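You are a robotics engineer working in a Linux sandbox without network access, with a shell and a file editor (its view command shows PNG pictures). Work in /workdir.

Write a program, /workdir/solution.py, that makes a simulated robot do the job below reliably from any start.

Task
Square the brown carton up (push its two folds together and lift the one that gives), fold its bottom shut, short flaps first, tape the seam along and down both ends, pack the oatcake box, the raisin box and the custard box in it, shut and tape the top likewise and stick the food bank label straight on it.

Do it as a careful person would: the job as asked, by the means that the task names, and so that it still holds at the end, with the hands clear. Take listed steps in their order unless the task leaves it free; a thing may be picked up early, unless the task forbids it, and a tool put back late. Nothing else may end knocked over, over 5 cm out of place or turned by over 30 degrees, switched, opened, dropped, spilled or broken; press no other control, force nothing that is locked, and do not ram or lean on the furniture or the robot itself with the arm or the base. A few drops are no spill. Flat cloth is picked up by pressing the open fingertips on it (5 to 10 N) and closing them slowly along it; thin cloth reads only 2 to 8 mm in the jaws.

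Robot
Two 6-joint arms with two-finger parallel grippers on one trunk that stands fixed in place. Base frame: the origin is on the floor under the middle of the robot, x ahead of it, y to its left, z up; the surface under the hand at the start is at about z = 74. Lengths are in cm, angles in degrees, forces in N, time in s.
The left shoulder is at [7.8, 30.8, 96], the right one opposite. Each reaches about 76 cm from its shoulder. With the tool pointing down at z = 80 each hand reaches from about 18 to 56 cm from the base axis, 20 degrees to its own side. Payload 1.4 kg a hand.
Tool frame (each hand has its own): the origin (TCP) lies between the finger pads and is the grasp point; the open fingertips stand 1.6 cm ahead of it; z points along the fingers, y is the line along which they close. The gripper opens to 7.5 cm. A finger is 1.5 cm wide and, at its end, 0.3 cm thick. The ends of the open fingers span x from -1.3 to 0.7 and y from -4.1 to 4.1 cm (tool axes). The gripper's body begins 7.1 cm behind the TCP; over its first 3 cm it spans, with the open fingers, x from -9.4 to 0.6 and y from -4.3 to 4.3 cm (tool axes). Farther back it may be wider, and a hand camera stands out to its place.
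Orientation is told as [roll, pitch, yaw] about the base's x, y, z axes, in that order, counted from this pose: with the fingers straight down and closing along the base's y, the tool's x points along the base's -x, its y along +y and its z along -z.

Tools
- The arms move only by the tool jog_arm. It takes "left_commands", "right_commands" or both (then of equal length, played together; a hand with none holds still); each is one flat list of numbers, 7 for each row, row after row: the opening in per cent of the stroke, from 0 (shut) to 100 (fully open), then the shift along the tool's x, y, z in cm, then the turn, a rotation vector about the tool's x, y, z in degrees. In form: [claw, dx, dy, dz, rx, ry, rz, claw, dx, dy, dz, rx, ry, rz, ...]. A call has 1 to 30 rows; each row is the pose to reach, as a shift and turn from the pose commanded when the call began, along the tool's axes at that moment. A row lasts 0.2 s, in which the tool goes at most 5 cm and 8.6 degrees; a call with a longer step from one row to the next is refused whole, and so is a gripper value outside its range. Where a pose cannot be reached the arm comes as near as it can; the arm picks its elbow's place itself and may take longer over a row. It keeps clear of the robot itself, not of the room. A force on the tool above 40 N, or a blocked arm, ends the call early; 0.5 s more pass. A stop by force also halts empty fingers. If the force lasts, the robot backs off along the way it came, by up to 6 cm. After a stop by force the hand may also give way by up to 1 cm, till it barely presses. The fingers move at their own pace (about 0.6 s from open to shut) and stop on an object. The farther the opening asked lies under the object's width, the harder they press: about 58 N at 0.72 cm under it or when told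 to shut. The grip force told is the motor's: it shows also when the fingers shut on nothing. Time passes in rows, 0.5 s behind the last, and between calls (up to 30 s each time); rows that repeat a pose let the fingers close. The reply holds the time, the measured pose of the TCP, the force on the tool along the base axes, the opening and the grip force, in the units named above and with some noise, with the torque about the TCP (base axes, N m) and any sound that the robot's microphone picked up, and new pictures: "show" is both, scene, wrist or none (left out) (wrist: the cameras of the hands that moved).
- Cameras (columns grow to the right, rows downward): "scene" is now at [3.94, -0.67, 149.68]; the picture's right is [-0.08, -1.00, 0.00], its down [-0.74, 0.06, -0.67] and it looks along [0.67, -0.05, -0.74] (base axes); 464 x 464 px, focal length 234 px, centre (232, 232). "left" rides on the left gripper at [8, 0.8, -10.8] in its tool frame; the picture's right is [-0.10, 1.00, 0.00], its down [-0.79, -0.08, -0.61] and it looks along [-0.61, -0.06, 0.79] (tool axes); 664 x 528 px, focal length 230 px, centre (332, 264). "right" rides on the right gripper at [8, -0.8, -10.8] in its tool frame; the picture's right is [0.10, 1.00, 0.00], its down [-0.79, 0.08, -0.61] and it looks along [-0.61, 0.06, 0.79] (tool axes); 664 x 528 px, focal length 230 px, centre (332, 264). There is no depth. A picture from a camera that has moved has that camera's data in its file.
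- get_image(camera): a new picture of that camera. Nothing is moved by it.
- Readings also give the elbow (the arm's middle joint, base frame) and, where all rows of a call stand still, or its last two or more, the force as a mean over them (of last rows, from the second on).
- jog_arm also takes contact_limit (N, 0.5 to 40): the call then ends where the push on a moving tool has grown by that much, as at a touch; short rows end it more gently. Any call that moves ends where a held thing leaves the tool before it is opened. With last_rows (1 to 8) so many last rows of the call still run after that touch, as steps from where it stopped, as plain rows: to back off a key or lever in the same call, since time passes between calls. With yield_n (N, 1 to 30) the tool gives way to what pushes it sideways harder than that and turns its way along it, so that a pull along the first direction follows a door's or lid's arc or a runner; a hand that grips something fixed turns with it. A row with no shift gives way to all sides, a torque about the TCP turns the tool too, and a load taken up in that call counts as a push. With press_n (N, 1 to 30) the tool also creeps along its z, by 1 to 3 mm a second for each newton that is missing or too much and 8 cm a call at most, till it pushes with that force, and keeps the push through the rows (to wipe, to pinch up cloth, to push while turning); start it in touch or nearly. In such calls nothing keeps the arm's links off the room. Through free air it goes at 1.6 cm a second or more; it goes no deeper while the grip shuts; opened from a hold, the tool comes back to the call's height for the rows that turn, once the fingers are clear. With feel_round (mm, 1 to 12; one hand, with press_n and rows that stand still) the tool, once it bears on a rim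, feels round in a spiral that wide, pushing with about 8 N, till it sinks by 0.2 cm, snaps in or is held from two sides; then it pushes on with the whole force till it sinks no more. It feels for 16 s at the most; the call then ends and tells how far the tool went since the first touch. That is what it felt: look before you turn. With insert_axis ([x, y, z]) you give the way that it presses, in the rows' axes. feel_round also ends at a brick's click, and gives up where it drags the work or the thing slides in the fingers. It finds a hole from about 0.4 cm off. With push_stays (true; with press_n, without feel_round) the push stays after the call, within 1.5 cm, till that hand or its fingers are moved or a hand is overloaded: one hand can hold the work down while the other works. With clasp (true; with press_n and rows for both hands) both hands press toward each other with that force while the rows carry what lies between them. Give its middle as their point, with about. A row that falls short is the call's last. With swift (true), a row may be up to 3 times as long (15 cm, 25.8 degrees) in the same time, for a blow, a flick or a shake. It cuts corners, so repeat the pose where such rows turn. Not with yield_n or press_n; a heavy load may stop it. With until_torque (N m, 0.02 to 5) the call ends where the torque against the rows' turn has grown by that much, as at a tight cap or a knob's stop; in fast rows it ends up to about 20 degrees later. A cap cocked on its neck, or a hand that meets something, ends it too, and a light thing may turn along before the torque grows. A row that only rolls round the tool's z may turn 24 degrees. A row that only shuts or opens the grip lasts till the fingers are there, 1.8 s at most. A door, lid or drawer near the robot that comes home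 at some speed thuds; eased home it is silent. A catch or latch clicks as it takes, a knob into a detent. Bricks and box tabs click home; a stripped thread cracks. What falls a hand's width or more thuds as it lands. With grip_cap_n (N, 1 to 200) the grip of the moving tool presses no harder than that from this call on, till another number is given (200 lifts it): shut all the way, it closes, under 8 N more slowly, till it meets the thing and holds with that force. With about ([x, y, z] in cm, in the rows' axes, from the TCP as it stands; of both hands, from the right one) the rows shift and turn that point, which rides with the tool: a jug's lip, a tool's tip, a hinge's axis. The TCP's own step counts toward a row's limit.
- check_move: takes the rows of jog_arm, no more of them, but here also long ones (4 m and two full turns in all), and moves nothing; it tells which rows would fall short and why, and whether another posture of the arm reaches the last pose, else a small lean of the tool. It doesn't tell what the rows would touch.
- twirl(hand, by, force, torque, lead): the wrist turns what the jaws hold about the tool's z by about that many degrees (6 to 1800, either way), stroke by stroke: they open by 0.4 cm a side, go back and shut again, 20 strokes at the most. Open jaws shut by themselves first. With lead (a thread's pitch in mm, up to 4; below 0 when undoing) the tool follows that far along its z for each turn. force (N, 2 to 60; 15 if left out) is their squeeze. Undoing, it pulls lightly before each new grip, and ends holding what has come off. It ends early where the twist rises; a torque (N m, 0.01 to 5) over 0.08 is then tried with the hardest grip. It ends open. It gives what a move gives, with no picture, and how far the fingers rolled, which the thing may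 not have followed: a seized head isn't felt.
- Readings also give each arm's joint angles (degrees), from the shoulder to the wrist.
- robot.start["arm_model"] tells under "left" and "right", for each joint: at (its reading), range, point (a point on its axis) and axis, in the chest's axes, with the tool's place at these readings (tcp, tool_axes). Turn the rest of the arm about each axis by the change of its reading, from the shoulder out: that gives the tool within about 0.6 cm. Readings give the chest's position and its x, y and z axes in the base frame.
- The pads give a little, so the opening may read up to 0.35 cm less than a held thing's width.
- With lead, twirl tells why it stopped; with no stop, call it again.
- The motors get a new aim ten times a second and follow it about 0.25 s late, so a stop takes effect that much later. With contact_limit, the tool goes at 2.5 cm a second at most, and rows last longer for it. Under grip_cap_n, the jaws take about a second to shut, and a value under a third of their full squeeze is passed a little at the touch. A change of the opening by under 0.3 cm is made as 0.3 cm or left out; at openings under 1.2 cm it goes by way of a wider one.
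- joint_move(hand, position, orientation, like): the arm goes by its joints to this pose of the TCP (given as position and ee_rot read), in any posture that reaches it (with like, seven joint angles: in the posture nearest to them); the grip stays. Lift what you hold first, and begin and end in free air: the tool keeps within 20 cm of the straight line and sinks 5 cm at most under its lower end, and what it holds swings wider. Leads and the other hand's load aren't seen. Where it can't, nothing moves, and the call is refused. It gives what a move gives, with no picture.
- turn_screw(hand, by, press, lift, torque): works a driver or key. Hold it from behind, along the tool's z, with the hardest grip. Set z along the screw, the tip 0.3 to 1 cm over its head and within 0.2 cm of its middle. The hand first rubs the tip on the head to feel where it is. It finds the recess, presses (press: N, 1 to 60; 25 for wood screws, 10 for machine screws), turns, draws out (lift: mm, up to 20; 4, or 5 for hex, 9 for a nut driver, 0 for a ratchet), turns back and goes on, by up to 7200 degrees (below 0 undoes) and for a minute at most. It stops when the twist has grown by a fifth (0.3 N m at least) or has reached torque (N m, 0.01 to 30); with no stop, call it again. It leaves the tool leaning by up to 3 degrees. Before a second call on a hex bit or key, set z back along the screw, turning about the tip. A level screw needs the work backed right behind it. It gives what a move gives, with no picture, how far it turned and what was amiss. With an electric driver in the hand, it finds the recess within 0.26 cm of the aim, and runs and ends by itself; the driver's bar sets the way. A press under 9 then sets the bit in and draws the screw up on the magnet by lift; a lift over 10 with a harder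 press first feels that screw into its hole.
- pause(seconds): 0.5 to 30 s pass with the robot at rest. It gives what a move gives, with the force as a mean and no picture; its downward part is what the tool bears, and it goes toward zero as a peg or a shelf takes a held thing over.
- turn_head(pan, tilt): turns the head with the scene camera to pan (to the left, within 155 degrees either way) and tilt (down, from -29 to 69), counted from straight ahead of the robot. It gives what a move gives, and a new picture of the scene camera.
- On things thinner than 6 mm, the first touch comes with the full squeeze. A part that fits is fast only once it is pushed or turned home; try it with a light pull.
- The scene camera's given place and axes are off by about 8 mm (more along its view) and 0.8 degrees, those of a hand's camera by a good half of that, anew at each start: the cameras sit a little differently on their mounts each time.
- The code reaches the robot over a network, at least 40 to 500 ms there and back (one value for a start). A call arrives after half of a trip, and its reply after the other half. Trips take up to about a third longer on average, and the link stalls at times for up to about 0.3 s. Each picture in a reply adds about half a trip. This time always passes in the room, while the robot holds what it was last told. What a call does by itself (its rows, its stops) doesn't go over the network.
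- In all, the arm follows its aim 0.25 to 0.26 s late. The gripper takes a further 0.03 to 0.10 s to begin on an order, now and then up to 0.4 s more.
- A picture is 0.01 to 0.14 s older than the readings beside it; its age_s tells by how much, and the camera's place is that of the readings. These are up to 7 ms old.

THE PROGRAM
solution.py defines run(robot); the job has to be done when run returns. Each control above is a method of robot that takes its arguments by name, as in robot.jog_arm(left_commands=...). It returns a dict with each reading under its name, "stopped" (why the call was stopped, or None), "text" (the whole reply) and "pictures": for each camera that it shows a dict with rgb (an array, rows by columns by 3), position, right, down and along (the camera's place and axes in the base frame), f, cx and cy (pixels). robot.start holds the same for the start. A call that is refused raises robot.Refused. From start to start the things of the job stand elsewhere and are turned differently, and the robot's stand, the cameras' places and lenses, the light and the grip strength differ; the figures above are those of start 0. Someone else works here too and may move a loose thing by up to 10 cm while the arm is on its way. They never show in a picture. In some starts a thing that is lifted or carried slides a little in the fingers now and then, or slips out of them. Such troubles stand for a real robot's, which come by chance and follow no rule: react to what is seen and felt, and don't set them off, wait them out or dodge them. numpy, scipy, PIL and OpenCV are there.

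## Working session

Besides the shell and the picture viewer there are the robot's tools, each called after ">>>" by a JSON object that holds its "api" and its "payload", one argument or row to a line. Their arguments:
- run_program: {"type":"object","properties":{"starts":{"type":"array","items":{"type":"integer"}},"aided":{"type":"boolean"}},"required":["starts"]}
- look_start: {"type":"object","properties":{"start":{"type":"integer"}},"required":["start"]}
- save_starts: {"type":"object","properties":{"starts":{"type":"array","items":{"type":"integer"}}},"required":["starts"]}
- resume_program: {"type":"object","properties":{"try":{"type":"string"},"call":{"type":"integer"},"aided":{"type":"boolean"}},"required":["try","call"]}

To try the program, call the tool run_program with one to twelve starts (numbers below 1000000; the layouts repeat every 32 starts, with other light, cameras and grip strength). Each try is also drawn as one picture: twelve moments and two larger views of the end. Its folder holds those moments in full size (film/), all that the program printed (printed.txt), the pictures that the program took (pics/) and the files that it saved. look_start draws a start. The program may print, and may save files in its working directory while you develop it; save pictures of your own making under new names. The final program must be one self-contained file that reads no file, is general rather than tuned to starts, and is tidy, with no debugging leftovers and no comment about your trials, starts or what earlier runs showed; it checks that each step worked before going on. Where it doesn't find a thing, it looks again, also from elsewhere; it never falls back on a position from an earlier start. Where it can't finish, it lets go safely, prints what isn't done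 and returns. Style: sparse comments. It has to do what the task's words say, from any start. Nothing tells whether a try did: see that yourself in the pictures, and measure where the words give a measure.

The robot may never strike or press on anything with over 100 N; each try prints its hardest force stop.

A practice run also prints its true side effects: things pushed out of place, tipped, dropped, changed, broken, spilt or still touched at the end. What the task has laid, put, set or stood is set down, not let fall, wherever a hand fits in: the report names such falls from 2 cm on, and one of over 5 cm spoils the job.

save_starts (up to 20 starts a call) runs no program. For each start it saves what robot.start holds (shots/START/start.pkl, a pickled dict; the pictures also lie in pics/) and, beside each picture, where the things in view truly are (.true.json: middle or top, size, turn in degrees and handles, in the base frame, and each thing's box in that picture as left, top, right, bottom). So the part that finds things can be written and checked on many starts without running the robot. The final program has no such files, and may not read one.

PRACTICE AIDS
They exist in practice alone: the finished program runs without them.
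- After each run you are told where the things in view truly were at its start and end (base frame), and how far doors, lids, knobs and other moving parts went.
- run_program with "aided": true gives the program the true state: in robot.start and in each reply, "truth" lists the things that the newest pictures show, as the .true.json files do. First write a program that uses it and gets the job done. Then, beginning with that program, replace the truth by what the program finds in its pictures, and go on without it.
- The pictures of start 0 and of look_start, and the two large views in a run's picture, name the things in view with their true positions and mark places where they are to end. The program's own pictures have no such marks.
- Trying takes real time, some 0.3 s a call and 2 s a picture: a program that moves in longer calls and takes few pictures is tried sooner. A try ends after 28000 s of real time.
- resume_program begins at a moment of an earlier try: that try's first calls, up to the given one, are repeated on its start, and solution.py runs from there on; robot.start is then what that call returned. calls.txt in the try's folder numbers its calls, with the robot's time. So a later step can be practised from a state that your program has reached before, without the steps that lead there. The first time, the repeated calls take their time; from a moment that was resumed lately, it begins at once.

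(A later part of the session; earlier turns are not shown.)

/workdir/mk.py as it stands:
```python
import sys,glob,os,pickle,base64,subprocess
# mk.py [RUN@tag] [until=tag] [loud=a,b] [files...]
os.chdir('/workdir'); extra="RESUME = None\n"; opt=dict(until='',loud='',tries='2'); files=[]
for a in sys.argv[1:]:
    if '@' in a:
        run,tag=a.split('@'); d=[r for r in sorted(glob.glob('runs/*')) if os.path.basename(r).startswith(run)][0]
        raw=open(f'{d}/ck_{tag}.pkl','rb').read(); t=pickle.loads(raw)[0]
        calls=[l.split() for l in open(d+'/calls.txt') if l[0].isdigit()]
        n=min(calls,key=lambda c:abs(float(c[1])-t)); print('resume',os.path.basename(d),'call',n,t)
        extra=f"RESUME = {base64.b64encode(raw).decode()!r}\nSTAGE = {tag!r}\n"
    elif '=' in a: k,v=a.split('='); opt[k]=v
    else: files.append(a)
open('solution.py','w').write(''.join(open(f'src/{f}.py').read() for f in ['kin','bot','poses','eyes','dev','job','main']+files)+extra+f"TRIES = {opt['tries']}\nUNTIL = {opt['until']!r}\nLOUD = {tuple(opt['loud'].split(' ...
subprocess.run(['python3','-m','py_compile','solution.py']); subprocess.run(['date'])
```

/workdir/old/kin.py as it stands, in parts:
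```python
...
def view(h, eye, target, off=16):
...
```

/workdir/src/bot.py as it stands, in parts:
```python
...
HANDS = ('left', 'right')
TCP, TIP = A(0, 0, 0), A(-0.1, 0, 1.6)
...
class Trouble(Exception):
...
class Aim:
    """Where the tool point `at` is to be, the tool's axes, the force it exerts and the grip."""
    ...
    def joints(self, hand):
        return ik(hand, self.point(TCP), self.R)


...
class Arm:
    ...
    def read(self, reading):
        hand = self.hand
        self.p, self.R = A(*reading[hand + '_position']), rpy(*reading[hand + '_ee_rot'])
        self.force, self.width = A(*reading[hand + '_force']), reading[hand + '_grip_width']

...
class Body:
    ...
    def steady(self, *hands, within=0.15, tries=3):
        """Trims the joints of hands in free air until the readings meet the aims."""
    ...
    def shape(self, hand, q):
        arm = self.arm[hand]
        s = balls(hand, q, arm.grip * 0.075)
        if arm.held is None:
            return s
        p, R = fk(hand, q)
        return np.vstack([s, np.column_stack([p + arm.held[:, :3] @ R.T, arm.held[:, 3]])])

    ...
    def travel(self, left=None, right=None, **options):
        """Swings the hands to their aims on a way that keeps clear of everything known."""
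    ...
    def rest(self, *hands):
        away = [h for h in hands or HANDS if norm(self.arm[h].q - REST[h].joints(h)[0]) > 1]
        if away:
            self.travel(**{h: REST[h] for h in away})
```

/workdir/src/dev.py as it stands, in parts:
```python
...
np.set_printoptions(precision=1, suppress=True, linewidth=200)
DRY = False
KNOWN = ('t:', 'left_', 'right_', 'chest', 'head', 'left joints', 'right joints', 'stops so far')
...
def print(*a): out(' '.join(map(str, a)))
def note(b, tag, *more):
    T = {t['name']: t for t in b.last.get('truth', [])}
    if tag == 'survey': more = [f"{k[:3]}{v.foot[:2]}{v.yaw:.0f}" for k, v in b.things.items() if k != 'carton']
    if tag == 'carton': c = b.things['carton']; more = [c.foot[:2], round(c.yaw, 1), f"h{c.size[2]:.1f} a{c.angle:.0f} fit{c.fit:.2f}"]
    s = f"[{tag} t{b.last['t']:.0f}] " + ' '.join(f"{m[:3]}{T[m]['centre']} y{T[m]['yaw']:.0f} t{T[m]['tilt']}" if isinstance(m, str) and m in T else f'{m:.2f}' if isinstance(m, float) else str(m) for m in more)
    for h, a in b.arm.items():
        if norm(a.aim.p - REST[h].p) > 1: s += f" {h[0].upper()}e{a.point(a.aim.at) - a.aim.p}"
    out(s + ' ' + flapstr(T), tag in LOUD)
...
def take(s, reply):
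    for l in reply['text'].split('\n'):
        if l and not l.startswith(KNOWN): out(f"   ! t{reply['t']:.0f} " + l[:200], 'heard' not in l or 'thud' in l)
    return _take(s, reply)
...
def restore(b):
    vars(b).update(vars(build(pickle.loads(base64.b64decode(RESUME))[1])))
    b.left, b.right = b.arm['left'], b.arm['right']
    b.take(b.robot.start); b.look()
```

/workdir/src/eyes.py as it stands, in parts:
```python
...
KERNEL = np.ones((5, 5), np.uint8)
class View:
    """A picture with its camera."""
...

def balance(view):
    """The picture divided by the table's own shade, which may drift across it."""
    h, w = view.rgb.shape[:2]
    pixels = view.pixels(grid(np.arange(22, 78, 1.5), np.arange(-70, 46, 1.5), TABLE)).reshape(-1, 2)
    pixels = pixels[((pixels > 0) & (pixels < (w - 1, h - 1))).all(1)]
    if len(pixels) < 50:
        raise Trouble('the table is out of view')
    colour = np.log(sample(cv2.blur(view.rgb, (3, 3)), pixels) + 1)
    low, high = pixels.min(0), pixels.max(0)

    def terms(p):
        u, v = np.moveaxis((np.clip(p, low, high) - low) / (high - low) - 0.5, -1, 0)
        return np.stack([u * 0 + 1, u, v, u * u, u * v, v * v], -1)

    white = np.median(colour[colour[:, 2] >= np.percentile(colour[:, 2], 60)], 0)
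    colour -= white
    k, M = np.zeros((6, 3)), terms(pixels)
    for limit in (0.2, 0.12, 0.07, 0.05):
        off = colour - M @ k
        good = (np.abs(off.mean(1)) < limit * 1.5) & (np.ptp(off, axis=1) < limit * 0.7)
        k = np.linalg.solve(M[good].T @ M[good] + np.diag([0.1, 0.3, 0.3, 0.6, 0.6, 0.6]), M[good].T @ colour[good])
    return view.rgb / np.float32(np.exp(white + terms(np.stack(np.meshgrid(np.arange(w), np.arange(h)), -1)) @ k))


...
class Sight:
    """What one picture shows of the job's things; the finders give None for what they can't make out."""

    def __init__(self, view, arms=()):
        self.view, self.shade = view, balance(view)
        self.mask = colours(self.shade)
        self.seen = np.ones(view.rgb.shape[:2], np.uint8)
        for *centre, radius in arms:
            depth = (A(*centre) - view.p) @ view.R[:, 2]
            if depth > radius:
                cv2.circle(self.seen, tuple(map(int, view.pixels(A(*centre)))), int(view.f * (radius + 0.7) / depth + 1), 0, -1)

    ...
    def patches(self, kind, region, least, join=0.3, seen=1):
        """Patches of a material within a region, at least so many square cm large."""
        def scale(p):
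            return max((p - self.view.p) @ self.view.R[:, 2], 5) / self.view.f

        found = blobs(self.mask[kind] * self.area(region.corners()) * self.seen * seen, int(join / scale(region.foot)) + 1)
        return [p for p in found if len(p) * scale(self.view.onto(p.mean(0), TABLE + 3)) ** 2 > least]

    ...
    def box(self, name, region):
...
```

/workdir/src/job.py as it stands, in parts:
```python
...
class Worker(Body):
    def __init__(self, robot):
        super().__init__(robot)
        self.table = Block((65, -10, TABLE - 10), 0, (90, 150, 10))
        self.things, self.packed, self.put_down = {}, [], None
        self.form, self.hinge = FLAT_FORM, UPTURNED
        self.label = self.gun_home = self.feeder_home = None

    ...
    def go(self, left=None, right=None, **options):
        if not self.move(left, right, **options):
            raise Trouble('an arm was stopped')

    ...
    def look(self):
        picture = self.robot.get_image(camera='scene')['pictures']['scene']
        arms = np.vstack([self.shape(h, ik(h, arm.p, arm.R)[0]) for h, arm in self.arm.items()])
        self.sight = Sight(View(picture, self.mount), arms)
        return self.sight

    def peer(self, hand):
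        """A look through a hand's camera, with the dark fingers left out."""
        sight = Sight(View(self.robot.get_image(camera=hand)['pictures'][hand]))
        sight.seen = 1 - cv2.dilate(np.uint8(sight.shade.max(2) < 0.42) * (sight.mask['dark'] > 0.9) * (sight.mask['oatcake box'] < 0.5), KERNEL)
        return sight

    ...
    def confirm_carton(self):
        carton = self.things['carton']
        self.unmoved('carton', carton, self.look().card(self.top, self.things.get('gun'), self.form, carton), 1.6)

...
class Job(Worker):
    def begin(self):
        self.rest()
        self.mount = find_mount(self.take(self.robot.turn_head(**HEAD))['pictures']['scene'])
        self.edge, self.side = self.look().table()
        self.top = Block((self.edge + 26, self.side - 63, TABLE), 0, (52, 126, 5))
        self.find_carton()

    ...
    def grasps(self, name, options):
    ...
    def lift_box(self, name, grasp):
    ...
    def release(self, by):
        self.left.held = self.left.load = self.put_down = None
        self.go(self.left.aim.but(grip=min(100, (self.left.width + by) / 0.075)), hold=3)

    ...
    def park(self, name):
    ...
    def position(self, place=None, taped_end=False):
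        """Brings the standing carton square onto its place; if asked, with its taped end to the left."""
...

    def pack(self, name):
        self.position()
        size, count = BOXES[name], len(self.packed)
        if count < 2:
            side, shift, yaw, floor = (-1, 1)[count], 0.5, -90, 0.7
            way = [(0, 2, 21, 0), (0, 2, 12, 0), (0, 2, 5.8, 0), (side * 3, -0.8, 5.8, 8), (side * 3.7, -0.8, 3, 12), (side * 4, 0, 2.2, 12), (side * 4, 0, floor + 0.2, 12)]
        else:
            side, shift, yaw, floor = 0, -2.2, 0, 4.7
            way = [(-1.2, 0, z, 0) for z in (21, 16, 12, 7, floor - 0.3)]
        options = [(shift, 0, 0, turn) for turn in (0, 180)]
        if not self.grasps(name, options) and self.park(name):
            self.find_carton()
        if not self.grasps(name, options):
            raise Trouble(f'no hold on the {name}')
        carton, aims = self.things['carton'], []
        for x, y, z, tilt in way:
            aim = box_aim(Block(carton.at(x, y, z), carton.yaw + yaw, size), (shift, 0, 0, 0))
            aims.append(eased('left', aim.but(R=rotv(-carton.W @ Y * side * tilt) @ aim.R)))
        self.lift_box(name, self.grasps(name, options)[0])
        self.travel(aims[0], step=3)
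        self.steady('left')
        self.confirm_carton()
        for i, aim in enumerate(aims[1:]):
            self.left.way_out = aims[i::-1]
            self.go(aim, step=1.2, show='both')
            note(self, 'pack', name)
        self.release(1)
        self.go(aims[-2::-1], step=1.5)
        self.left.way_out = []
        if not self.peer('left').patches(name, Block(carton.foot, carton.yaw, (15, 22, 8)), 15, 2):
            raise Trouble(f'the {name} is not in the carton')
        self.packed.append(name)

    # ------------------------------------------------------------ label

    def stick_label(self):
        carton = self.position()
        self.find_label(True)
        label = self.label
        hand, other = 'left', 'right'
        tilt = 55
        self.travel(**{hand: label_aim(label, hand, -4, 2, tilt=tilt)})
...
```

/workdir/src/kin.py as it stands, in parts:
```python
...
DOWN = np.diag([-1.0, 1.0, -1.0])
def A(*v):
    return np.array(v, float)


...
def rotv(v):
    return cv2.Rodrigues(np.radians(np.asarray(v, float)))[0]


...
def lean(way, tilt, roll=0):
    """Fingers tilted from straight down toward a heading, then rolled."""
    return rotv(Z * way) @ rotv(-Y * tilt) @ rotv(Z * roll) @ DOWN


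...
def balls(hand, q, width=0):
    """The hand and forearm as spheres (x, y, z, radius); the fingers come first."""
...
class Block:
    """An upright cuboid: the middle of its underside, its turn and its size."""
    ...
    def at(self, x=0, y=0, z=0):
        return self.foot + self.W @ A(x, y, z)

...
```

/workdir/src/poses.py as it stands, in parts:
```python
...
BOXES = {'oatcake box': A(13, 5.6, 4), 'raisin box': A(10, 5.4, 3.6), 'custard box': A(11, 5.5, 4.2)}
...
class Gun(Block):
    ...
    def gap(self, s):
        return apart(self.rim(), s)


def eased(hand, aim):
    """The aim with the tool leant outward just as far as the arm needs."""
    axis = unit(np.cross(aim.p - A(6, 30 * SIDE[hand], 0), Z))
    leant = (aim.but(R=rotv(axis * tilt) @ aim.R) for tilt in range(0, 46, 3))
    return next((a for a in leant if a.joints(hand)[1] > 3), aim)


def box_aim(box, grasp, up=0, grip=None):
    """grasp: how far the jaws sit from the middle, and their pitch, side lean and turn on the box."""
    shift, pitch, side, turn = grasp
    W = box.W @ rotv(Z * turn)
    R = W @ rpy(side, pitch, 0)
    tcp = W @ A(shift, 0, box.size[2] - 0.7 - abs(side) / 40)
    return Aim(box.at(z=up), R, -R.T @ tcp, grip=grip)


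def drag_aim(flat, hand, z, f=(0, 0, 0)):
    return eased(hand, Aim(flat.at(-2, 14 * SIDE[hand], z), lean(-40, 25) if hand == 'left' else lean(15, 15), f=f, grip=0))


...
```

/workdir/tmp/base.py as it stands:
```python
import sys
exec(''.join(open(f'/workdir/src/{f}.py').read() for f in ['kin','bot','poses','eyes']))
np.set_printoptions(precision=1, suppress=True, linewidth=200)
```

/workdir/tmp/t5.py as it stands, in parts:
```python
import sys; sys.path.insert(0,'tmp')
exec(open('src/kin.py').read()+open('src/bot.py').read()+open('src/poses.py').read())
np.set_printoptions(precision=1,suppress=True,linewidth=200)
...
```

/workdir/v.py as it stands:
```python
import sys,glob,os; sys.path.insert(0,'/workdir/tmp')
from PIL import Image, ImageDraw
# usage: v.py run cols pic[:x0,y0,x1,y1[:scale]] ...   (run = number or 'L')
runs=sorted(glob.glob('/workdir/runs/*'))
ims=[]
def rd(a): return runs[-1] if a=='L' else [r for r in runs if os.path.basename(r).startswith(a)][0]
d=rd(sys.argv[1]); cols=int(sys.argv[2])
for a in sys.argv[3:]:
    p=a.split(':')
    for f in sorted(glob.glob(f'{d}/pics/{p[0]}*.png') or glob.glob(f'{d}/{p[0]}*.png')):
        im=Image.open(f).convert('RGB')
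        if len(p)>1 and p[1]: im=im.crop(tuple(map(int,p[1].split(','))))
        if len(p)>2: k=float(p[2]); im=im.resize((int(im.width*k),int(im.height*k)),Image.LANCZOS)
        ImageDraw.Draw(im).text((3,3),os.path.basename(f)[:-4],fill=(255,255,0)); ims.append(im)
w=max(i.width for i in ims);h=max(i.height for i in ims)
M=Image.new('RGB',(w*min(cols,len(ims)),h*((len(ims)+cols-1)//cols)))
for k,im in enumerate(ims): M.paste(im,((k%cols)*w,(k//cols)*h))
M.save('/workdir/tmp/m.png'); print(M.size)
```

```bash
cd /workdir && python3 - <<'E'
s=open('src/poses.py').read()
s=s.replace("box.size[2] - 0.7 - abs(side) / 40","box.size[2] - 0.4 - abs(side) / 40")
s=s.replace('''def drag_aim(''','''def pack_way(carton, size, count):
    """The grasp for the first, second or third box, and the jaws' way down between the standing flaps."""
    z = size[2] + 0.3
    if count == 2:
        return (-2.2, 0), [eased('left', Aim(carton.at(-3.4, 0, z + up), carton.W @ DOWN, TCP)) for up in (20, 15, 11, 6.5, 3.7)]
    x, tilt = ((-3, 8), (3.6, -13))[count]
    way = [(0, 1.5, 25, 0), (0, 1.5, 15, 0), (0, 1.5, 9.2, 0), (0.8, -1.1, 9.2, 0), (0.9, -1.2, 7.2, 2), (1, -2.2, z + 1.8, 10), (1, -2.3, z + 0.4, 10)]
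    return (size[0] / 2 - 4.5, -10), [eased('left', Aim(carton.at(x * k, y, h), carton.W @ rotv(Y * tilt * k) @ lean(-90, pitch), TCP)) for k, y, h, pitch in way]


def drag_aim(''')
open('src/poses.py','w').write(s)
s=open('src/job.py').read()
a=s.index("    def pack(self, name):"); b=s.index("    # ------------------------------------------------------------ label")
s=s[:a]+'''    def pack(self, name):
        hold = pack_way(self.position(), BOXES[name], len(self.packed))[0]
        options = [(*hold, 0, turn) for turn in (0, 180)]
        if not self.grasps(name, options) and self.park(name):
            self.position()
        if not self.grasps(name, options):
            raise Trouble(f'no hold on the {name}')
        carton = self.things['carton']
        aims = pack_way(carton, BOXES[name], len(self.packed))[1]
        self.lift_box(name, self.grasps(name, options)[0])
        self.travel(aims[0], step=3)
        self.steady('left')
        self.confirm_carton()
        for i, aim in enumerate(aims[1:]):
            self.left.way_out = aims[i::-1]
            self.go(aim, step=1.2)
            note(self, 'pack', name)
        self.release(1)
        self.go(aims[-2:0:-1], step=1.5, show='both')
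        self.go(aims[0], step=1.5)
        self.left.way_out = []
        note(self, 'pack', name, len(self.peer('left').patches(name, Block(carton.foot, carton.yaw, (15, 22, 8)), 15, 2)))
        self.packed.append(name)

'''+s[b:]
open('src/job.py','w').write(s)
E
cat > tmp/p3.py <<'E'
exec(open('/workdir/tmp/base.py').read())
for cx in (39,42,35):
  c=Block((cx,-1,74),0,(15.8,22.8,18.1))
  walls={'n':Block(c.at(-7.65),c.yaw,(0.3,22,18.0)),'f':Block(c.at(7.65),c.yaw,(0.3,22,18.0)),'l':Block(c.at(0,11.15),c.yaw,(15,0.3,17.3)),'r':Block(c.at(0,-11.15),c.yaw,(15,0.3,17.3))}
  for k,n in enumerate(BOXES):
    r=[]
    for aim in pack_way(c,BOXES[n],k)[1]:
        q,m=aim.joints('left'); s=balls('left',q,5.6); s[26,3]+=0.8
        g=min((round(float(w.gap(s)),1),kk+str(np.argmin([w.gap(b[None]) for b in s]))) for kk,w in walls.items())
        r.append(f'{g[0]}{g[1]} m{m:.0f} l{np.degrees(np.arccos(-aim.R[2,2])):.0f}')
    print(cx,n[:3],' | '.join(r))
E
python3 tmp/p3.py; python3 mk.py 072@upright until=tape4 loud=taped,roller,pack,crs tries=1
```

```text
39 oat 6.8n6 m4 l9 | 2.5f4 m12 l0 | 1.7l25 m24 l0 | 0.2n10 m14 l6 | -0.0n10 m20 l7 | -0.3n10 m31 l13 | -0.3n10 m33 l13
39 rai 6.8n6 m4 l9 | 2.5f4 m12 l0 | 1.7l25 m24 l0 | 0.1f4 m29 l10 | -0.1f4 m37 l12 | -0.4f4 m50 l16 | -0.4f4 m52 l16
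39 cus 6.3n0 m8 l9 | 3.8n0 m5 l0 | 3.5n2 m14 l0 | 1.4f18 m23 l0 | 1.4f18 m28 l0
42 oat 6.8n6 m4 l12 | 2.5f4 m5 l0 | 1.7l25 m18 l0 | 0.2n10 m6 l6 | -0.0n10 m13 l7 | -0.3n10 m25 l13 | -0.3n10 m27 l13
42 rai 6.8n6 m4 l12 | 2.5f4 m5 l0 | 1.7l25 m18 l0 | 0.1f4 m23 l10 | -0.1f4 m32 l12 | -0.4f4 m46 l16 | -0.4f4 m48 l16
42 cus 6.3n0 m9 l12 | 3.9n0 m4 l3 | 3.5n2 m8 l0 | 1.4f18 m18 l0 | 1.4f18 m23 l0
35 oat 6.9n6 m4 l6 | 2.5f5 m18 l0 | 1.7l25 m29 l0 | 0.2n10 m21 l6 | -0.0n10 m27 l7 | -0.3n10 m37 l13 | -0.3n10 m39 l13
35 rai 6.9n6 m4 l6 | 2.5f5 m18 l0 | 1.7l25 m29 l0 | 0.1f4 m34 l10 | -0.1f4 m42 l12 | -0.4f4 m55 l16 | -0.4f4 m57 l16
35 cus 6.4n0 m3 l3 | 3.8n0 m11 l0 | 3.5n2 m20 l0 | 1.4f18 m28 l0 | 1.4f18 m34 l0
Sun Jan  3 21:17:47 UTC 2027
resume 072_start27 call ['287', '546.4', 's', 'jog_arm'] 546.4
```

>>> {"api": "resume_program", "payload": {
  "try": "072_start27",
  "call": 287,
  "aided": true
}}

```text
start 27: the program ran to its end; ended at 590 s after 28 calls; force stops 0; side effects: none; picture: runs/074_start27/film.png
truly, at the start (base frame, cm): brown carton middle [43.8, -4.0, 74.2], turned -91.0 degrees; oatcake box middle [36.5, 20.0, 76.0], turned -87.0 degrees; brown carton inside top [39.3, -3.9, 81.8], turned -91.0 degrees; raisin box middle [46.7, 25.9, 75.8], turned 72.0 degrees; custard box middle [58.1, 17.8, 76.1], turned 4.0 degrees; food bank label middle [69.0, 10.0, 81.5], turned -90.0 degrees; brown carton front bottom flap middle [34.9, -3.8, 74.2], turned to 0.0 degrees (shut 90.0, open 0.0); brown carton left bottom flap middle [35.3, -0.3, 74.8], turned to 0.0 degrees (shut 90.0, open 0.0); brown carton back bottom flap middle [34.7, -18.8, 75.1], turned to 0.0 degrees (shut 90.0, open 0.0); brown carton left wall middle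 [43.8, -0.4, 74.8], turned to 2.0 degrees (shut 90.0, open 0.0); brown carton back wall middle [43.6, -18.9, 75.1], turned to 178.0 degrees (shut 90.0, open 0.0); brown carton front top flap middle [52.6, -4.1, 74.2], turned to 0.0 degrees (shut 90.0, open 0.0); brown carton left top flap middle [52.3, -0.5, 74.8], turned to 0.0 degrees (shut 90.0, open 0.0); brown carton back top flap middle [52.5, -19.1, 75.1], turned to 0.0 degrees (shut 90.0, open 0.0); red tape gun middle [53.4, -39.6, 76.9], turned 10.0 degrees
truly, at the end (base frame, cm): brown carton middle [30.3, -0.2, 79.2], turned 87.0 degrees; oatcake box middle [35.1, -0.2, 76.7], turned 87.0 degrees; raisin box middle [32.9, 53.2, 75.8], turned 91.0 degrees; custard box middle [32.8, 39.3, 76.1], turned 91.0 degrees; food bank label middle [69.0, 10.0, 81.5], turned -90.0 degrees; brown carton right top flap middle [38.5, 10.5, 87.8], turned to 0.2 degrees (shut 90.0, open 0.0); brown carton left top flap middle [37.4, -11.8, 87.8], turned to 0.0 degrees (shut 90.0, open 0.0); brown carton right wall middle [38.6, 10.5, 79.3], turned to 90.1 degrees (shut 90.0, open 0.0)
truly, parts that move: brown carton front bottom flap turns from 90 (shut) to 0 (open) degrees: 0 at the start, -2.2 to 90.4 on the way, 90.2 at the end; brown carton left bottom flap turns from 90 (shut) to 0 (open) degrees: 0 at the start, 0 to 155 on the way, 89.9 at the end; brown carton back bottom flap turns from 90 (shut) to 0 (open) degrees: 0 at the start, -10.4 to 90.4 on the way, 89.8 at the end; brown carton left wall turns from 90 (shut) to 0 (open) degrees: 2 at the start, 2 to 134.7 on the way, 90.1 at the end; brown carton back wall turns from 90 (shut) to 0 (open) degrees: 178 at the start, 45.3 to 178 on the way,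 89.9 at the end; brown carton front top flap turns from 90 (shut) to 0 (open) degrees: 0 at the start, -0.8 to 5.4 on the way, 0.7 at the end; brown carton left top flap turns from 90 (shut) to 0 (open) degrees: 0 at the start, 0 to 0 on the way, 0 at the end; brown carton back top flap turns from 90 (shut) to 0 (open) degrees: 0 at the start, -9.2 to 4.3 on the way, 1 at the end
[pack t566] oat[38.5, 3.6, 87.6] y88 t10 Le[-0.1 -0. -0.1] bbf=90 fbf=90 lw=90 rbf=90
[pack t568] oat[38.5, 3.6, 82.0] y88 t10 Le[-0.1 -0.  0.1] bbf=90 fbf=90 lbf=90 lw=90 rbf=90
[pack t569] oat[36.2, 1.1, 82.0] y87 t11 Le[-0. -0.1 0.2] bbf=90 fbf=90 lbf=90 lw=90 rbf=90
[pack t570] oat[35.7, 1.1, 79.6] y87 t11 Le[0.  0.1 -0.1] bbf=90 fbf=90 lbf=90 lw=90 rbf=90
[pack t571] oat[35.2, 0.1, 77.7] y88 t8 Le[-0.1 0.2 -0.6] bbf=90 fbf=90 lbf=90 lw=90 rbf=90
[pack t572] oat[35.4, -0.2, 77.1] y88 t7 Le[0.1 -0.  0.2] bbf=90 fbf=90 lbf=90 lw=90 rbf=90
[pack t579] oat[35.1, -0.2, 76.7] y87 t0 0 Le[0. -0. -0.2] bbf=90 fbf=90 lbf=90 lw=90 rbf=90
pack: the table is out of view
TROUBLE pack2 the table is out of view 590.1
```

```bash
cd /workdir && ls runs/074_start27/pics | grep png | tail -8 | tr '\n' ' '; python3 v.py L 2 $(ls runs/074_start27/pics | grep left.png | tail -4 | sed 's/.png//')
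```

```text
333_scene.png 336_left.png 342_scene.png 350_left.png 350_scene.png 352_left.png 354_scene.png 358_left.png (1328, 1056)
```

View /workdir/tmp/m.png

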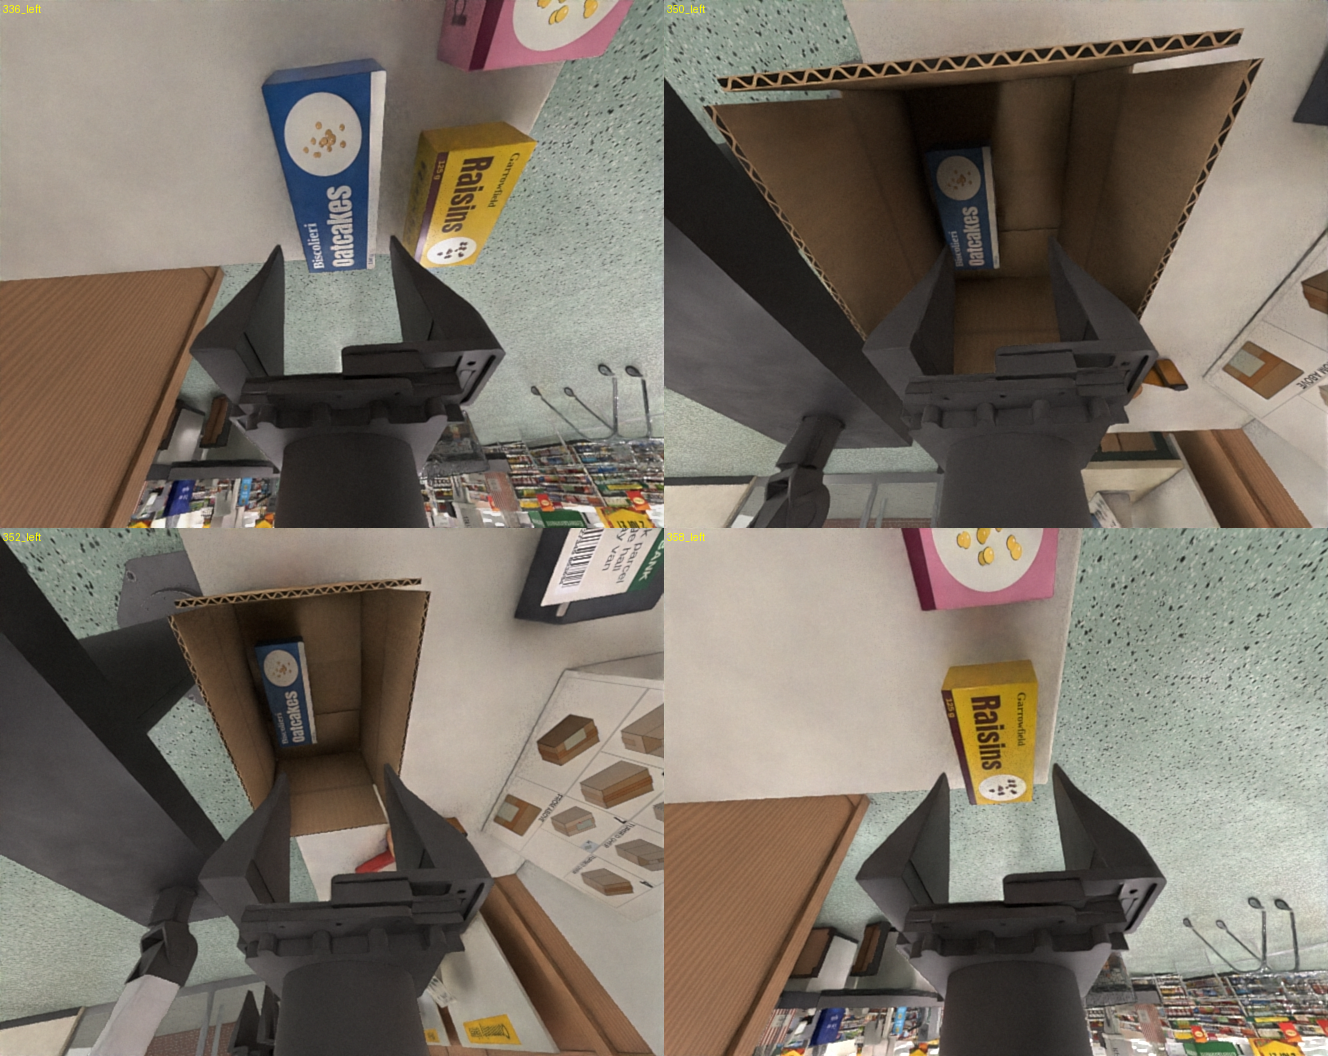

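```bash
cd /workdir && python3 - <<'E'
s=open('src/eyes.py').read()
s=s.replace('''def balance(view):
    """The picture divided by the table's own shade, which may drift across it."""''','''def table_shade(view):
    """The table's own colour as it drifts across the picture, and on the whole."""''')
s=s.replace('''    if len(pixels) < 50:
        raise Trouble('the table is out of view')
''','')
s=s.replace("    return view.rgb / np.float32(np.exp(white + terms(np.stack(np.meshgrid(np.arange(w), np.arange(h)), -1)) @ k))",
"    return np.exp(white + terms(np.stack(np.meshgrid(np.arange(w), np.arange(h)), -1)) @ k), np.exp(white + colour[good].mean(0))")
s=s.replace('''    def __init__(self, view, arms=()):
        self.view, self.shade = view, balance(view)''','''    def __init__(self, view, white, arms=()):
        self.view, self.shade = view, view.rgb / np.float32(white)''')
open('src/eyes.py','w').write(s)
s=open('src/job.py').read()
s=s.replace("""        picture = self.robot.get_image(camera='scene')['pictures']['scene']
""","""        view = View(self.robot.get_image(camera='scene')['pictures']['scene'], self.mount)
""").replace("Sight(View(picture, self.mount), arms)","Sight(view, table_shade(view)[0], arms)")
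s=s.replace("Sight(View(self.robot.get_image(camera=hand)['pictures'][hand]))","Sight(View(self.robot.get_image(camera=hand)['pictures'][hand]), self.white[hand])")
s=s.replace("""    def begin(self):
        self.rest()
""","""    def begin(self):
        self.white = {hand: table_shade(View(self.robot.start['pictures'][hand]))[1] for hand in HANDS}
        self.rest()
""")
open('src/job.py','w').write(s)
s=open('src/dev.py').read()
s=s.replace("    b.take(b.robot.start); b.look()","    if not hasattr(b, 'white'): b.white = WHITE27\n    b.take(b.robot.start); b.look()")
open('src/dev.py','w').write(s)
E
cat >> tmp/base.py <<'E'
import json,glob,pickle,os
from PIL import Image
def pic(run,name):
    f=sorted(glob.glob(f'/workdir/runs/{run}*/pics/{name}*.png'))[0] if not str(run).startswith('shots') else f'/workdir/{run}/pics/000_{name}.png'
    d=json.load(open(f[:-4]+'.json')); d['rgb']=np.array(Image.open(f).convert('RGB')); return d
def save(ims,cols=2,f='/workdir/tmp/m.png'):
    ims=[np.uint8(np.clip(i if i.ndim==3 else np.dstack([i*255]*3),0,255)) for i in ims]
    h=max(i.shape[0] for i in ims); w=max(i.shape[1] for i in ims); M=np.zeros((h*((len(ims)+cols-1)//cols),w*cols,3),np.uint8)
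    for k,i in enumerate(ims): M[k//cols*h:k//cols*h+i.shape[0],k%cols*w:k%cols*w+i.shape[1]]=i
    Image.fromarray(M).save(f)
E
cat runs/074_start27/pics/352_left.json | head -c 600; cat > tmp/w1.py <<'E'
exec(open('/workdir/tmp/base.py').read())
ims=[]
for n in range(32):
    st=pickle.load(open(f'shots/{n}/start.pkl','rb'))
    w={h:table_shade(View(st['pictures'][h]))[1] for h in HANDS}
    if n==27: print(w)
    for h in HANDS: ims.append(cv2.resize(View(st['pictures'][h]).rgb/w[h]*200,(166,132)))
save(ims,8)
E
python3 tmp/w1.py
```

```text
{"position": [38.51, 10.28, 108.78], "right": [0.9828, -0.1321, 0.1286], "down": [-0.1843, -0.7195, 0.6697], "along": [0.004, -0.6819, -0.7315], "f": 230.4, "cx": 332.0, "cy": 264.0, "age_s": 0.088}{'left': array([175.4, 164.3, 152.7], dtype=float32), 'right': array([200.3, 181.6, 166. ], dtype=float32)}
```

View /workdir/tmp/m.png

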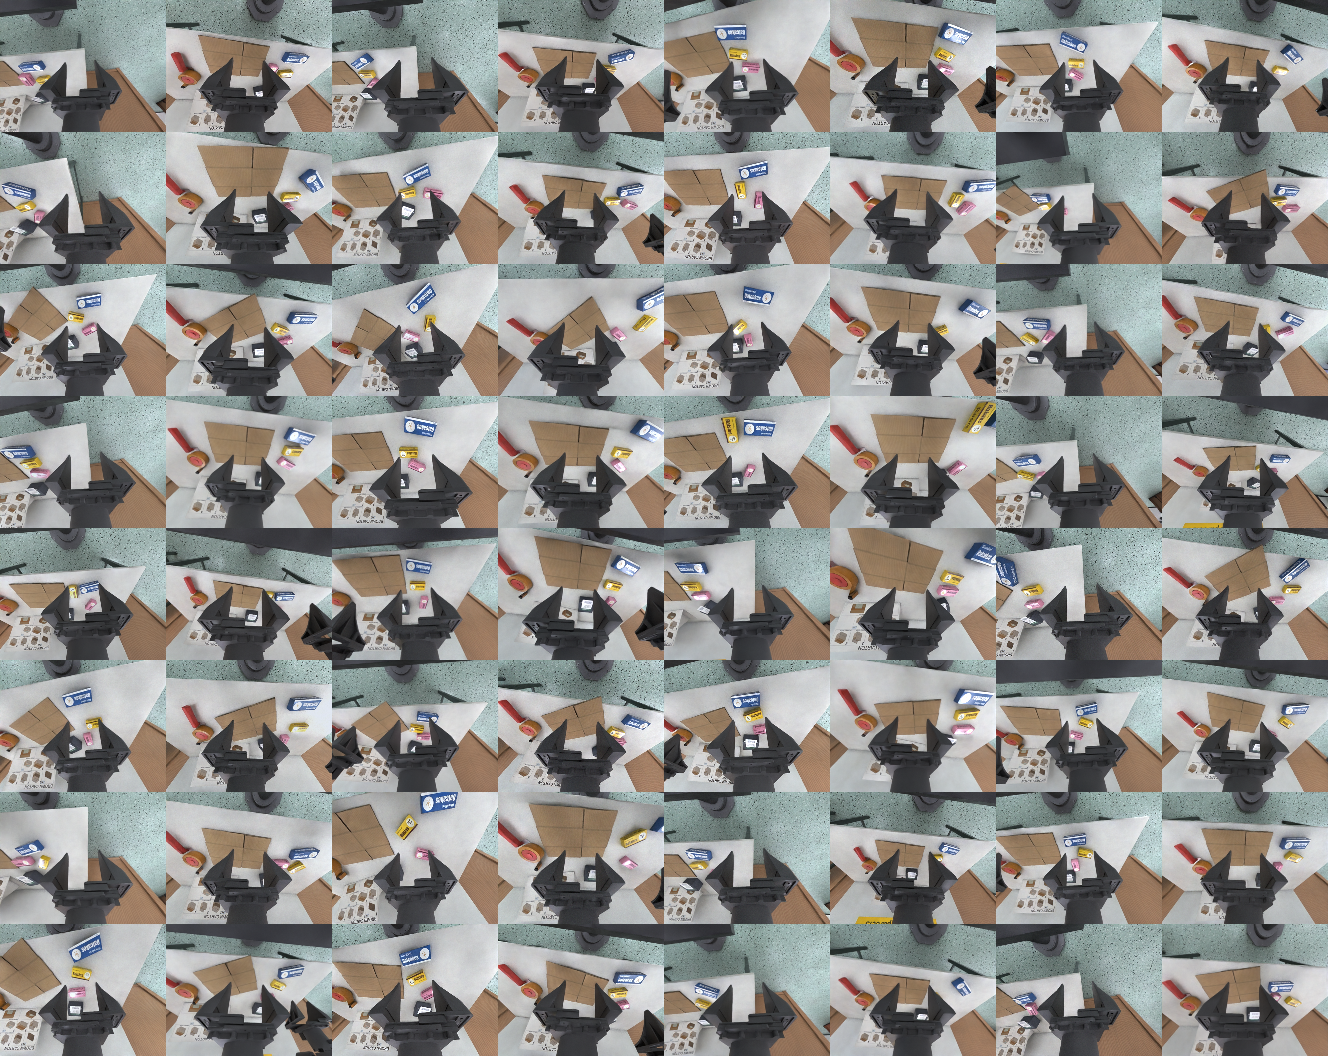

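```bash
cd /workdir && sed -i "s/^DRY = False/DRY = False; WHITE27 = {'left': A(175.4, 164.3, 152.7), 'right': A(200.3, 181.6, 166.)}/" src/dev.py && cat > tmp/w2.py <<'E'
exec(open('/workdir/tmp/base.py').read())
def peer(p,w):
    sight=Sight(View(p),w)
    sight.seen = 1 - cv2.dilate(np.uint8(sight.shade.max(2) < 0.42) * (sight.mask['dark'] > 0.9) * (sight.mask['oatcake box'] < 0.5), KERNEL)
    return sight
s=peer(pic('074','352_left'),A(175.4, 164.3, 152.7))
reg=Block((38,-.6,74),-3,(15,22,8))
print([len(p) for p in s.patches('oatcake box',reg,1,2)], s.view.rgb[170,268],s.view.rgb[450,330],s.view.rgb[320,240],s.view.rgb[120,330])
b=s.box('oatcake box',reg); print(b and (b.foot,b.yaw))
save([s.mask['oatcake box'],s.seen.astype(float),s.mask['raisin box'],s.mask['custard box']])
E
python3 tmp/w2.py
```

```text
[940] [32. 38. 45.] [51. 48. 46.] [57. 54. 52.] [79. 62. 43.]
(array([34.9, -1.1, 74. ]), np.float64(86.04000000000002))
```

View /workdir/tmp/m.png

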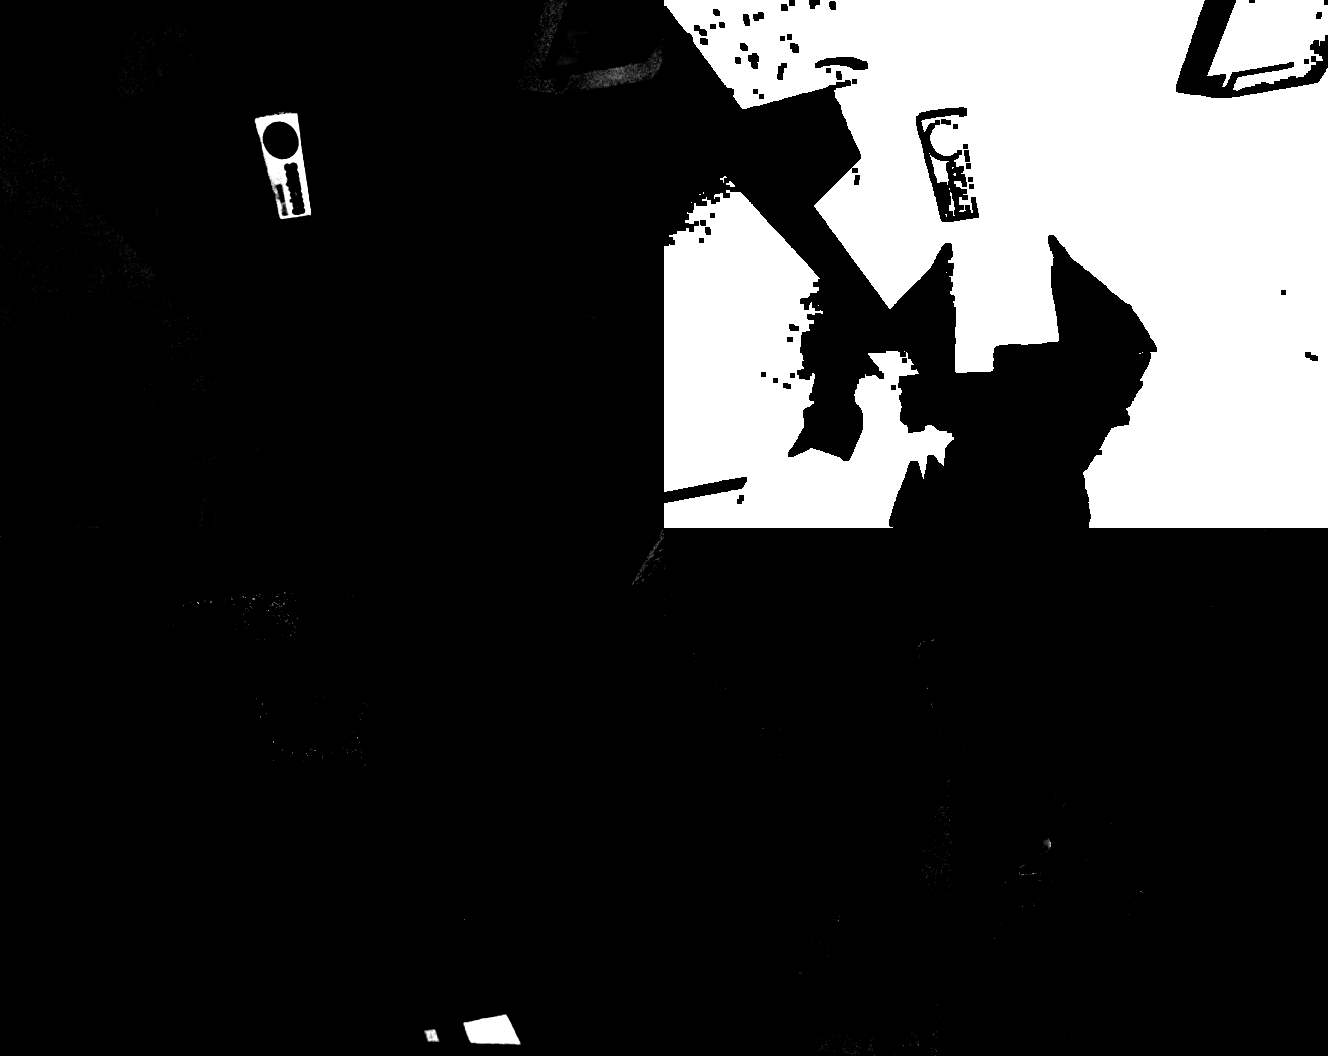

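```bash
cd /workdir && python3 - <<'E'
s=open('src/job.py').read()
s=s.replace("""        sight.seen = 1 - cv2.dilate(np.uint8(sight.shade.max(2) < 0.42) * (sight.mask['dark'] > 0.9) * (sight.mask['oatcake box'] < 0.5), KERNEL)
""","""        dark = (sight.shade.max(2) < 0.42) & (sight.mask['dark'] > 0.9) & (sight.mask['oatcake box'] < 0.5)
        sight.seen = 1 - cv2.dilate(cv2.medianBlur(np.uint8(dark), 15), KERNEL)
""")
s=s.replace("(15, 22, 8)), 15, 2)))","(15, 22, 8)), 8, 2)))")
open('src/job.py','w').write(s)
E
python3 mk.py 074@pack1 until=tape4 loud=taped,roller,pack,crs tries=1
```

```text
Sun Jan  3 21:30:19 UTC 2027
resume 074_start27 call ['307', '578.6', 's', 'jog_arm'] 578.6
```

>>> {"api": "resume_program", "payload": {
  "try": "074_start27",
  "call": 307,
  "aided": true
}}

```text
start 27: the program ran to its end; ended at 732 s after 107 calls; force stops 0; side effects: wj carton front top is still touched; picture: runs/075_start27/film.png
truly, at the start (base frame, cm): brown carton middle [43.8, -4.0, 74.2], turned -91.0 degrees; oatcake box middle [36.5, 20.0, 76.0], turned -87.0 degrees; brown carton inside top [39.3, -3.9, 81.8], turned -91.0 degrees; raisin box middle [46.7, 25.9, 75.8], turned 72.0 degrees; custard box middle [58.1, 17.8, 76.1], turned 4.0 degrees; food bank label middle [69.0, 10.0, 81.5], turned -90.0 degrees; brown carton front bottom flap middle [34.9, -3.8, 74.2], turned to 0.0 degrees (shut 90.0, open 0.0); brown carton left bottom flap middle [35.3, -0.3, 74.8], turned to 0.0 degrees (shut 90.0, open 0.0); brown carton back bottom flap middle [34.7, -18.8, 75.1], turned to 0.0 degrees (shut 90.0, open 0.0); brown carton left wall middle [43.8, -0.4, 74.8], turned to 2.0 degrees (shut 90.0, open 0.0); brown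 carton back wall middle [43.6, -18.9, 75.1], turned to 178.0 degrees (shut 90.0, open 0.0); brown carton front top flap middle [52.6, -4.1, 74.2], turned to 0.0 degrees (shut 90.0, open 0.0); brown carton left top flap middle [52.3, -0.5, 74.8], turned to 0.0 degrees (shut 90.0, open 0.0); brown carton back top flap middle [52.5, -19.1, 75.1], turned to 0.0 degrees (shut 90.0, open 0.0); red tape gun middle [53.4, -39.6, 76.9], turned 10.0 degrees
truly, at the end (base frame, cm): brown carton middle [33.3, 0.2, 79.2], turned 81.0 degrees; oatcake box middle [37.0, -0.2, 76.7], turned 78.0 degrees; raisin box middle [44.1, -3.0, 76.4], turned -96.0 degrees; custard box middle [39.6, -0.4, 80.8], turned 172.0 degrees; food bank label middle [69.0, 10.0, 81.5], turned -90.0 degrees; brown carton front top flap middle [33.8, 0.1, 88.1], turned to 8.6 degrees (shut 90.0, open 0.0); brown carton left top flap middle [39.7, -8.3, 84.3], turned to 84.2 degrees (shut 90.0, open 0.0); brown carton left wall middle [39.1, -12.1, 79.2], turned to 89.9 degrees (shut 90.0, open 0.0); brown carton right top flap middle [42.0, 6.3, 84.3], turned to 84.3 degrees (shut 90.0, open 0.0); brown carton back top flap middle [46.6, -1.9, 87.6], turned to 29.1 degrees (shut 90.0, open 0.0); brown carton left bottom flap middle [39.7, -8.3, 74.5], turned to 89.7 degrees (shut 90.0, open 0.0); brown carton right wall middle [42.6, 10.0, 79.2], turned to 89.9 degrees (shut 90.0, open 0.0); brown carton right bottom flap middle [42.0, 6.3, 74.5], turned to 89.7 degrees (shut 90.0, open 0.0); brown carton back wall middle [48.5, -2.2, 79.2], turned to 90.1 degrees (shut 90.0, open 0.0); brown carton back bottom flap middle [44.7, -1.6, 74.2], turned to 90.0 degrees (shut 90.0, open 0.0); red tape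 gun middle [53.5, -42.0, 76.9], turned 35.0 degrees
truly, parts that move: brown carton front bottom flap turns from 90 (shut) to 0 (open) degrees: 0 at the start, 0 to 90.2 on the way, 90 at the end; brown carton left bottom flap turns from 90 (shut) to 0 (open) degrees: 0 at the start, 0 to 89.9 on the way, 89.7 at the end; brown carton back bottom flap turns from 90 (shut) to 0 (open) degrees: 0 at the start, 0 to 90 on the way, 90 at the end; brown carton left wall turns from 90 (shut) to 0 (open) degrees: 2 at the start, 2 to 90.1 on the way, 89.9 at the end; brown carton back wall turns from 90 (shut) to 0 (open) degrees: 178 at the start, 89.9 to 178 on the way, 90.1 at the end; brown carton front top flap turns from 90 (shut) to 0 (open) degrees: 0 at the start, 0 to 20.8 on the way, 8.6 at the end; brown carton left top flap turns from 90 (shut) to 0 (open) degrees: 0 at the start, 0 to 132.4 on the way, 84.2 at the end; brown carton back top flap turns from 90 (shut) to 0 (open) degrees: 0 at the start, 0 to 59.8 on the way, 29.1 at the end
2.3, 77.9] y-92 t13 Le[0.  0.2 -0.4] bbf=90 fbf=90 lbf=90 lw=90 rbf=90
[pack t611] rai[41.8, -2.5, 77.5] y-92 t14 Le[0.1 0. 0.5] bbf=90 fbf=90 lbf=90 lw=90 rbf=90
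[pack t618] rai[41.8, -2.3, 76.4] y-91 t3 1 Le[-0.  0.1 -0.3] bbf=90 fbf=90 lw=90 rbf=90
[pack t645] cus[37.1, -0.2, 91.8] y177 t0 Le[-0.1 -0.  0.1] bbf=90 fbf=90 lbf=90 lw=90 rbf=90
[pack t646] cus[37.2, -0.1, 87.9] y177 t1 Le[-0.1 -0.  0.2] bbf=90 fbf=90 lbf=90 lw=90 rbf=90
[pack t648] cus[37.1, -0.1, 83.3] y177 t1 Le[-0.2 0.1 0.1] bbf=90 fbf=90 lbf=90 lw=90 rbf=90
[pack t649] cus[37.2, -0.1, 80.8] y177 t0 Le[-0.2 0.  0.4] bbf=90 fbf=90 lbf=90 lw=90 rbf=90
[pack t654] cus[37.2, -0.1, 80.8] y177 t0 1 Le[-0.  0. -0.2] bbf=90 fbf=90 lbf=90 lw=90 rbf=90
[crs t670] 14 -0.22 4 [0. 0.] Le[-0. -0.2 0. ] Re[0.2 0.3 0.3] bbf=90 fbf=90 lbf=90 ltf=15 lw=90 rbf=90 rtf=14
[crs t670] 24 0.11 3.60 [0.1 0.5] Le[0.2 0.2 -0.1] Re[0.2 -0.  0.1] bbf=90 fbf=90 lbf=90 ltf=21 lw=90 rbf=90 rtf=19
[crs t671] 34 0.21 3.80 [-0.  0.5] Le[0.  0.4 -0.1] Re[0.1 -0.1 0. ] bbf=90 fbf=90 lbf=90 ltf=29 lw=90 rbf=90 rtf=26
[crs t672] 46 0.19 4.20 [-0.3 0.4] Le[0. 0.4 0.1] Re[0.1 -0.  0.1] bbf=90 fbf=90 lbf=90 ltf=39 lw=90 rbf=90 rtf=37
[crs t673] 60 0.25 4.50 [-0.4 0.3] Le[0. -0.1 0.5] Re[0.2 0.4 0.4] bbf=90 fbf=90 lbf=90 ltf=53 lw=90 rbf=90 rtf=51
[crs t674] 75 0.05 5.00 [-0.  0.6] Le[-0.1 -0.2 0.2] Re[0.1 0.4 0.1] bbf=90 fbf=90 lbf=90 ltf=71 lw=90 rbf=90 rtf=72
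[crs t675] 92 -0.17 5.10 [0.2 0.6] Le[-0. -0.1 -0.1] Re[0.  0.2 -0.3] bbf=90 fbf=90 lbf=90 ltf=93 lw=90 rbf=90 rtf=95
[crs t676] 110 -0.42 4.80 [0.3 0.5] Le[-0.3 0.3 -0.2] Re[-0.3 -0.5 -0.4] bbf=90 fbf=90 lbf=90 ltf=117 lw=90 rbf=90 rtf=118
[crs t677] 130 0.10 4.00 [0.6 0.5] Le[-0.1 -0.2 0.2] Re[-0.2 -0.1 -0. ] bbf=90 fbf=90 lbf=90 ltf=132 lw=90 rbf=90 rtf=132
[crs t678] 146 1.47 4.20 [0.8 0.3] Le[0.6 -1.3 1.1] Re[0.8 0.9 0.9] bbf=90 fbf=90 lbf=90 ltf=132 lw=90 rbf=90 rtf=132
[crs t680] 146 1.37 6.80 [1.3 0.4] Le[0.8 -1.2 1.1] Re[0.8 0.8 0.9] bbf=90 fbf=90 lbf=90 ltf=132 lw=90 rbf=90 rtf=132
[crs t681] 146 1.35 7.00 [1.7 0.5] Le[0.8 -1.1 1.1] Re[0.8 0.8 0.8] bbf=90 fbf=90 lbf=90 ltf=132 lw=90 rbf=90 rtf=132
  ! t728 left hand out of reach, approached as far as the arm can: row 4 (row 4: the arm would meet the robot's body; short by 0.6 cm and 1.0 degrees)
fold_long: an arm was stopped
  ! t730 left hand out of reach, approached as far as the arm can: row 2 (row 2: the arm would meet the robot's body; short by 1.5 cm and 1.0 degrees)
TROUBLE long2 an arm was stopped 731.7
```

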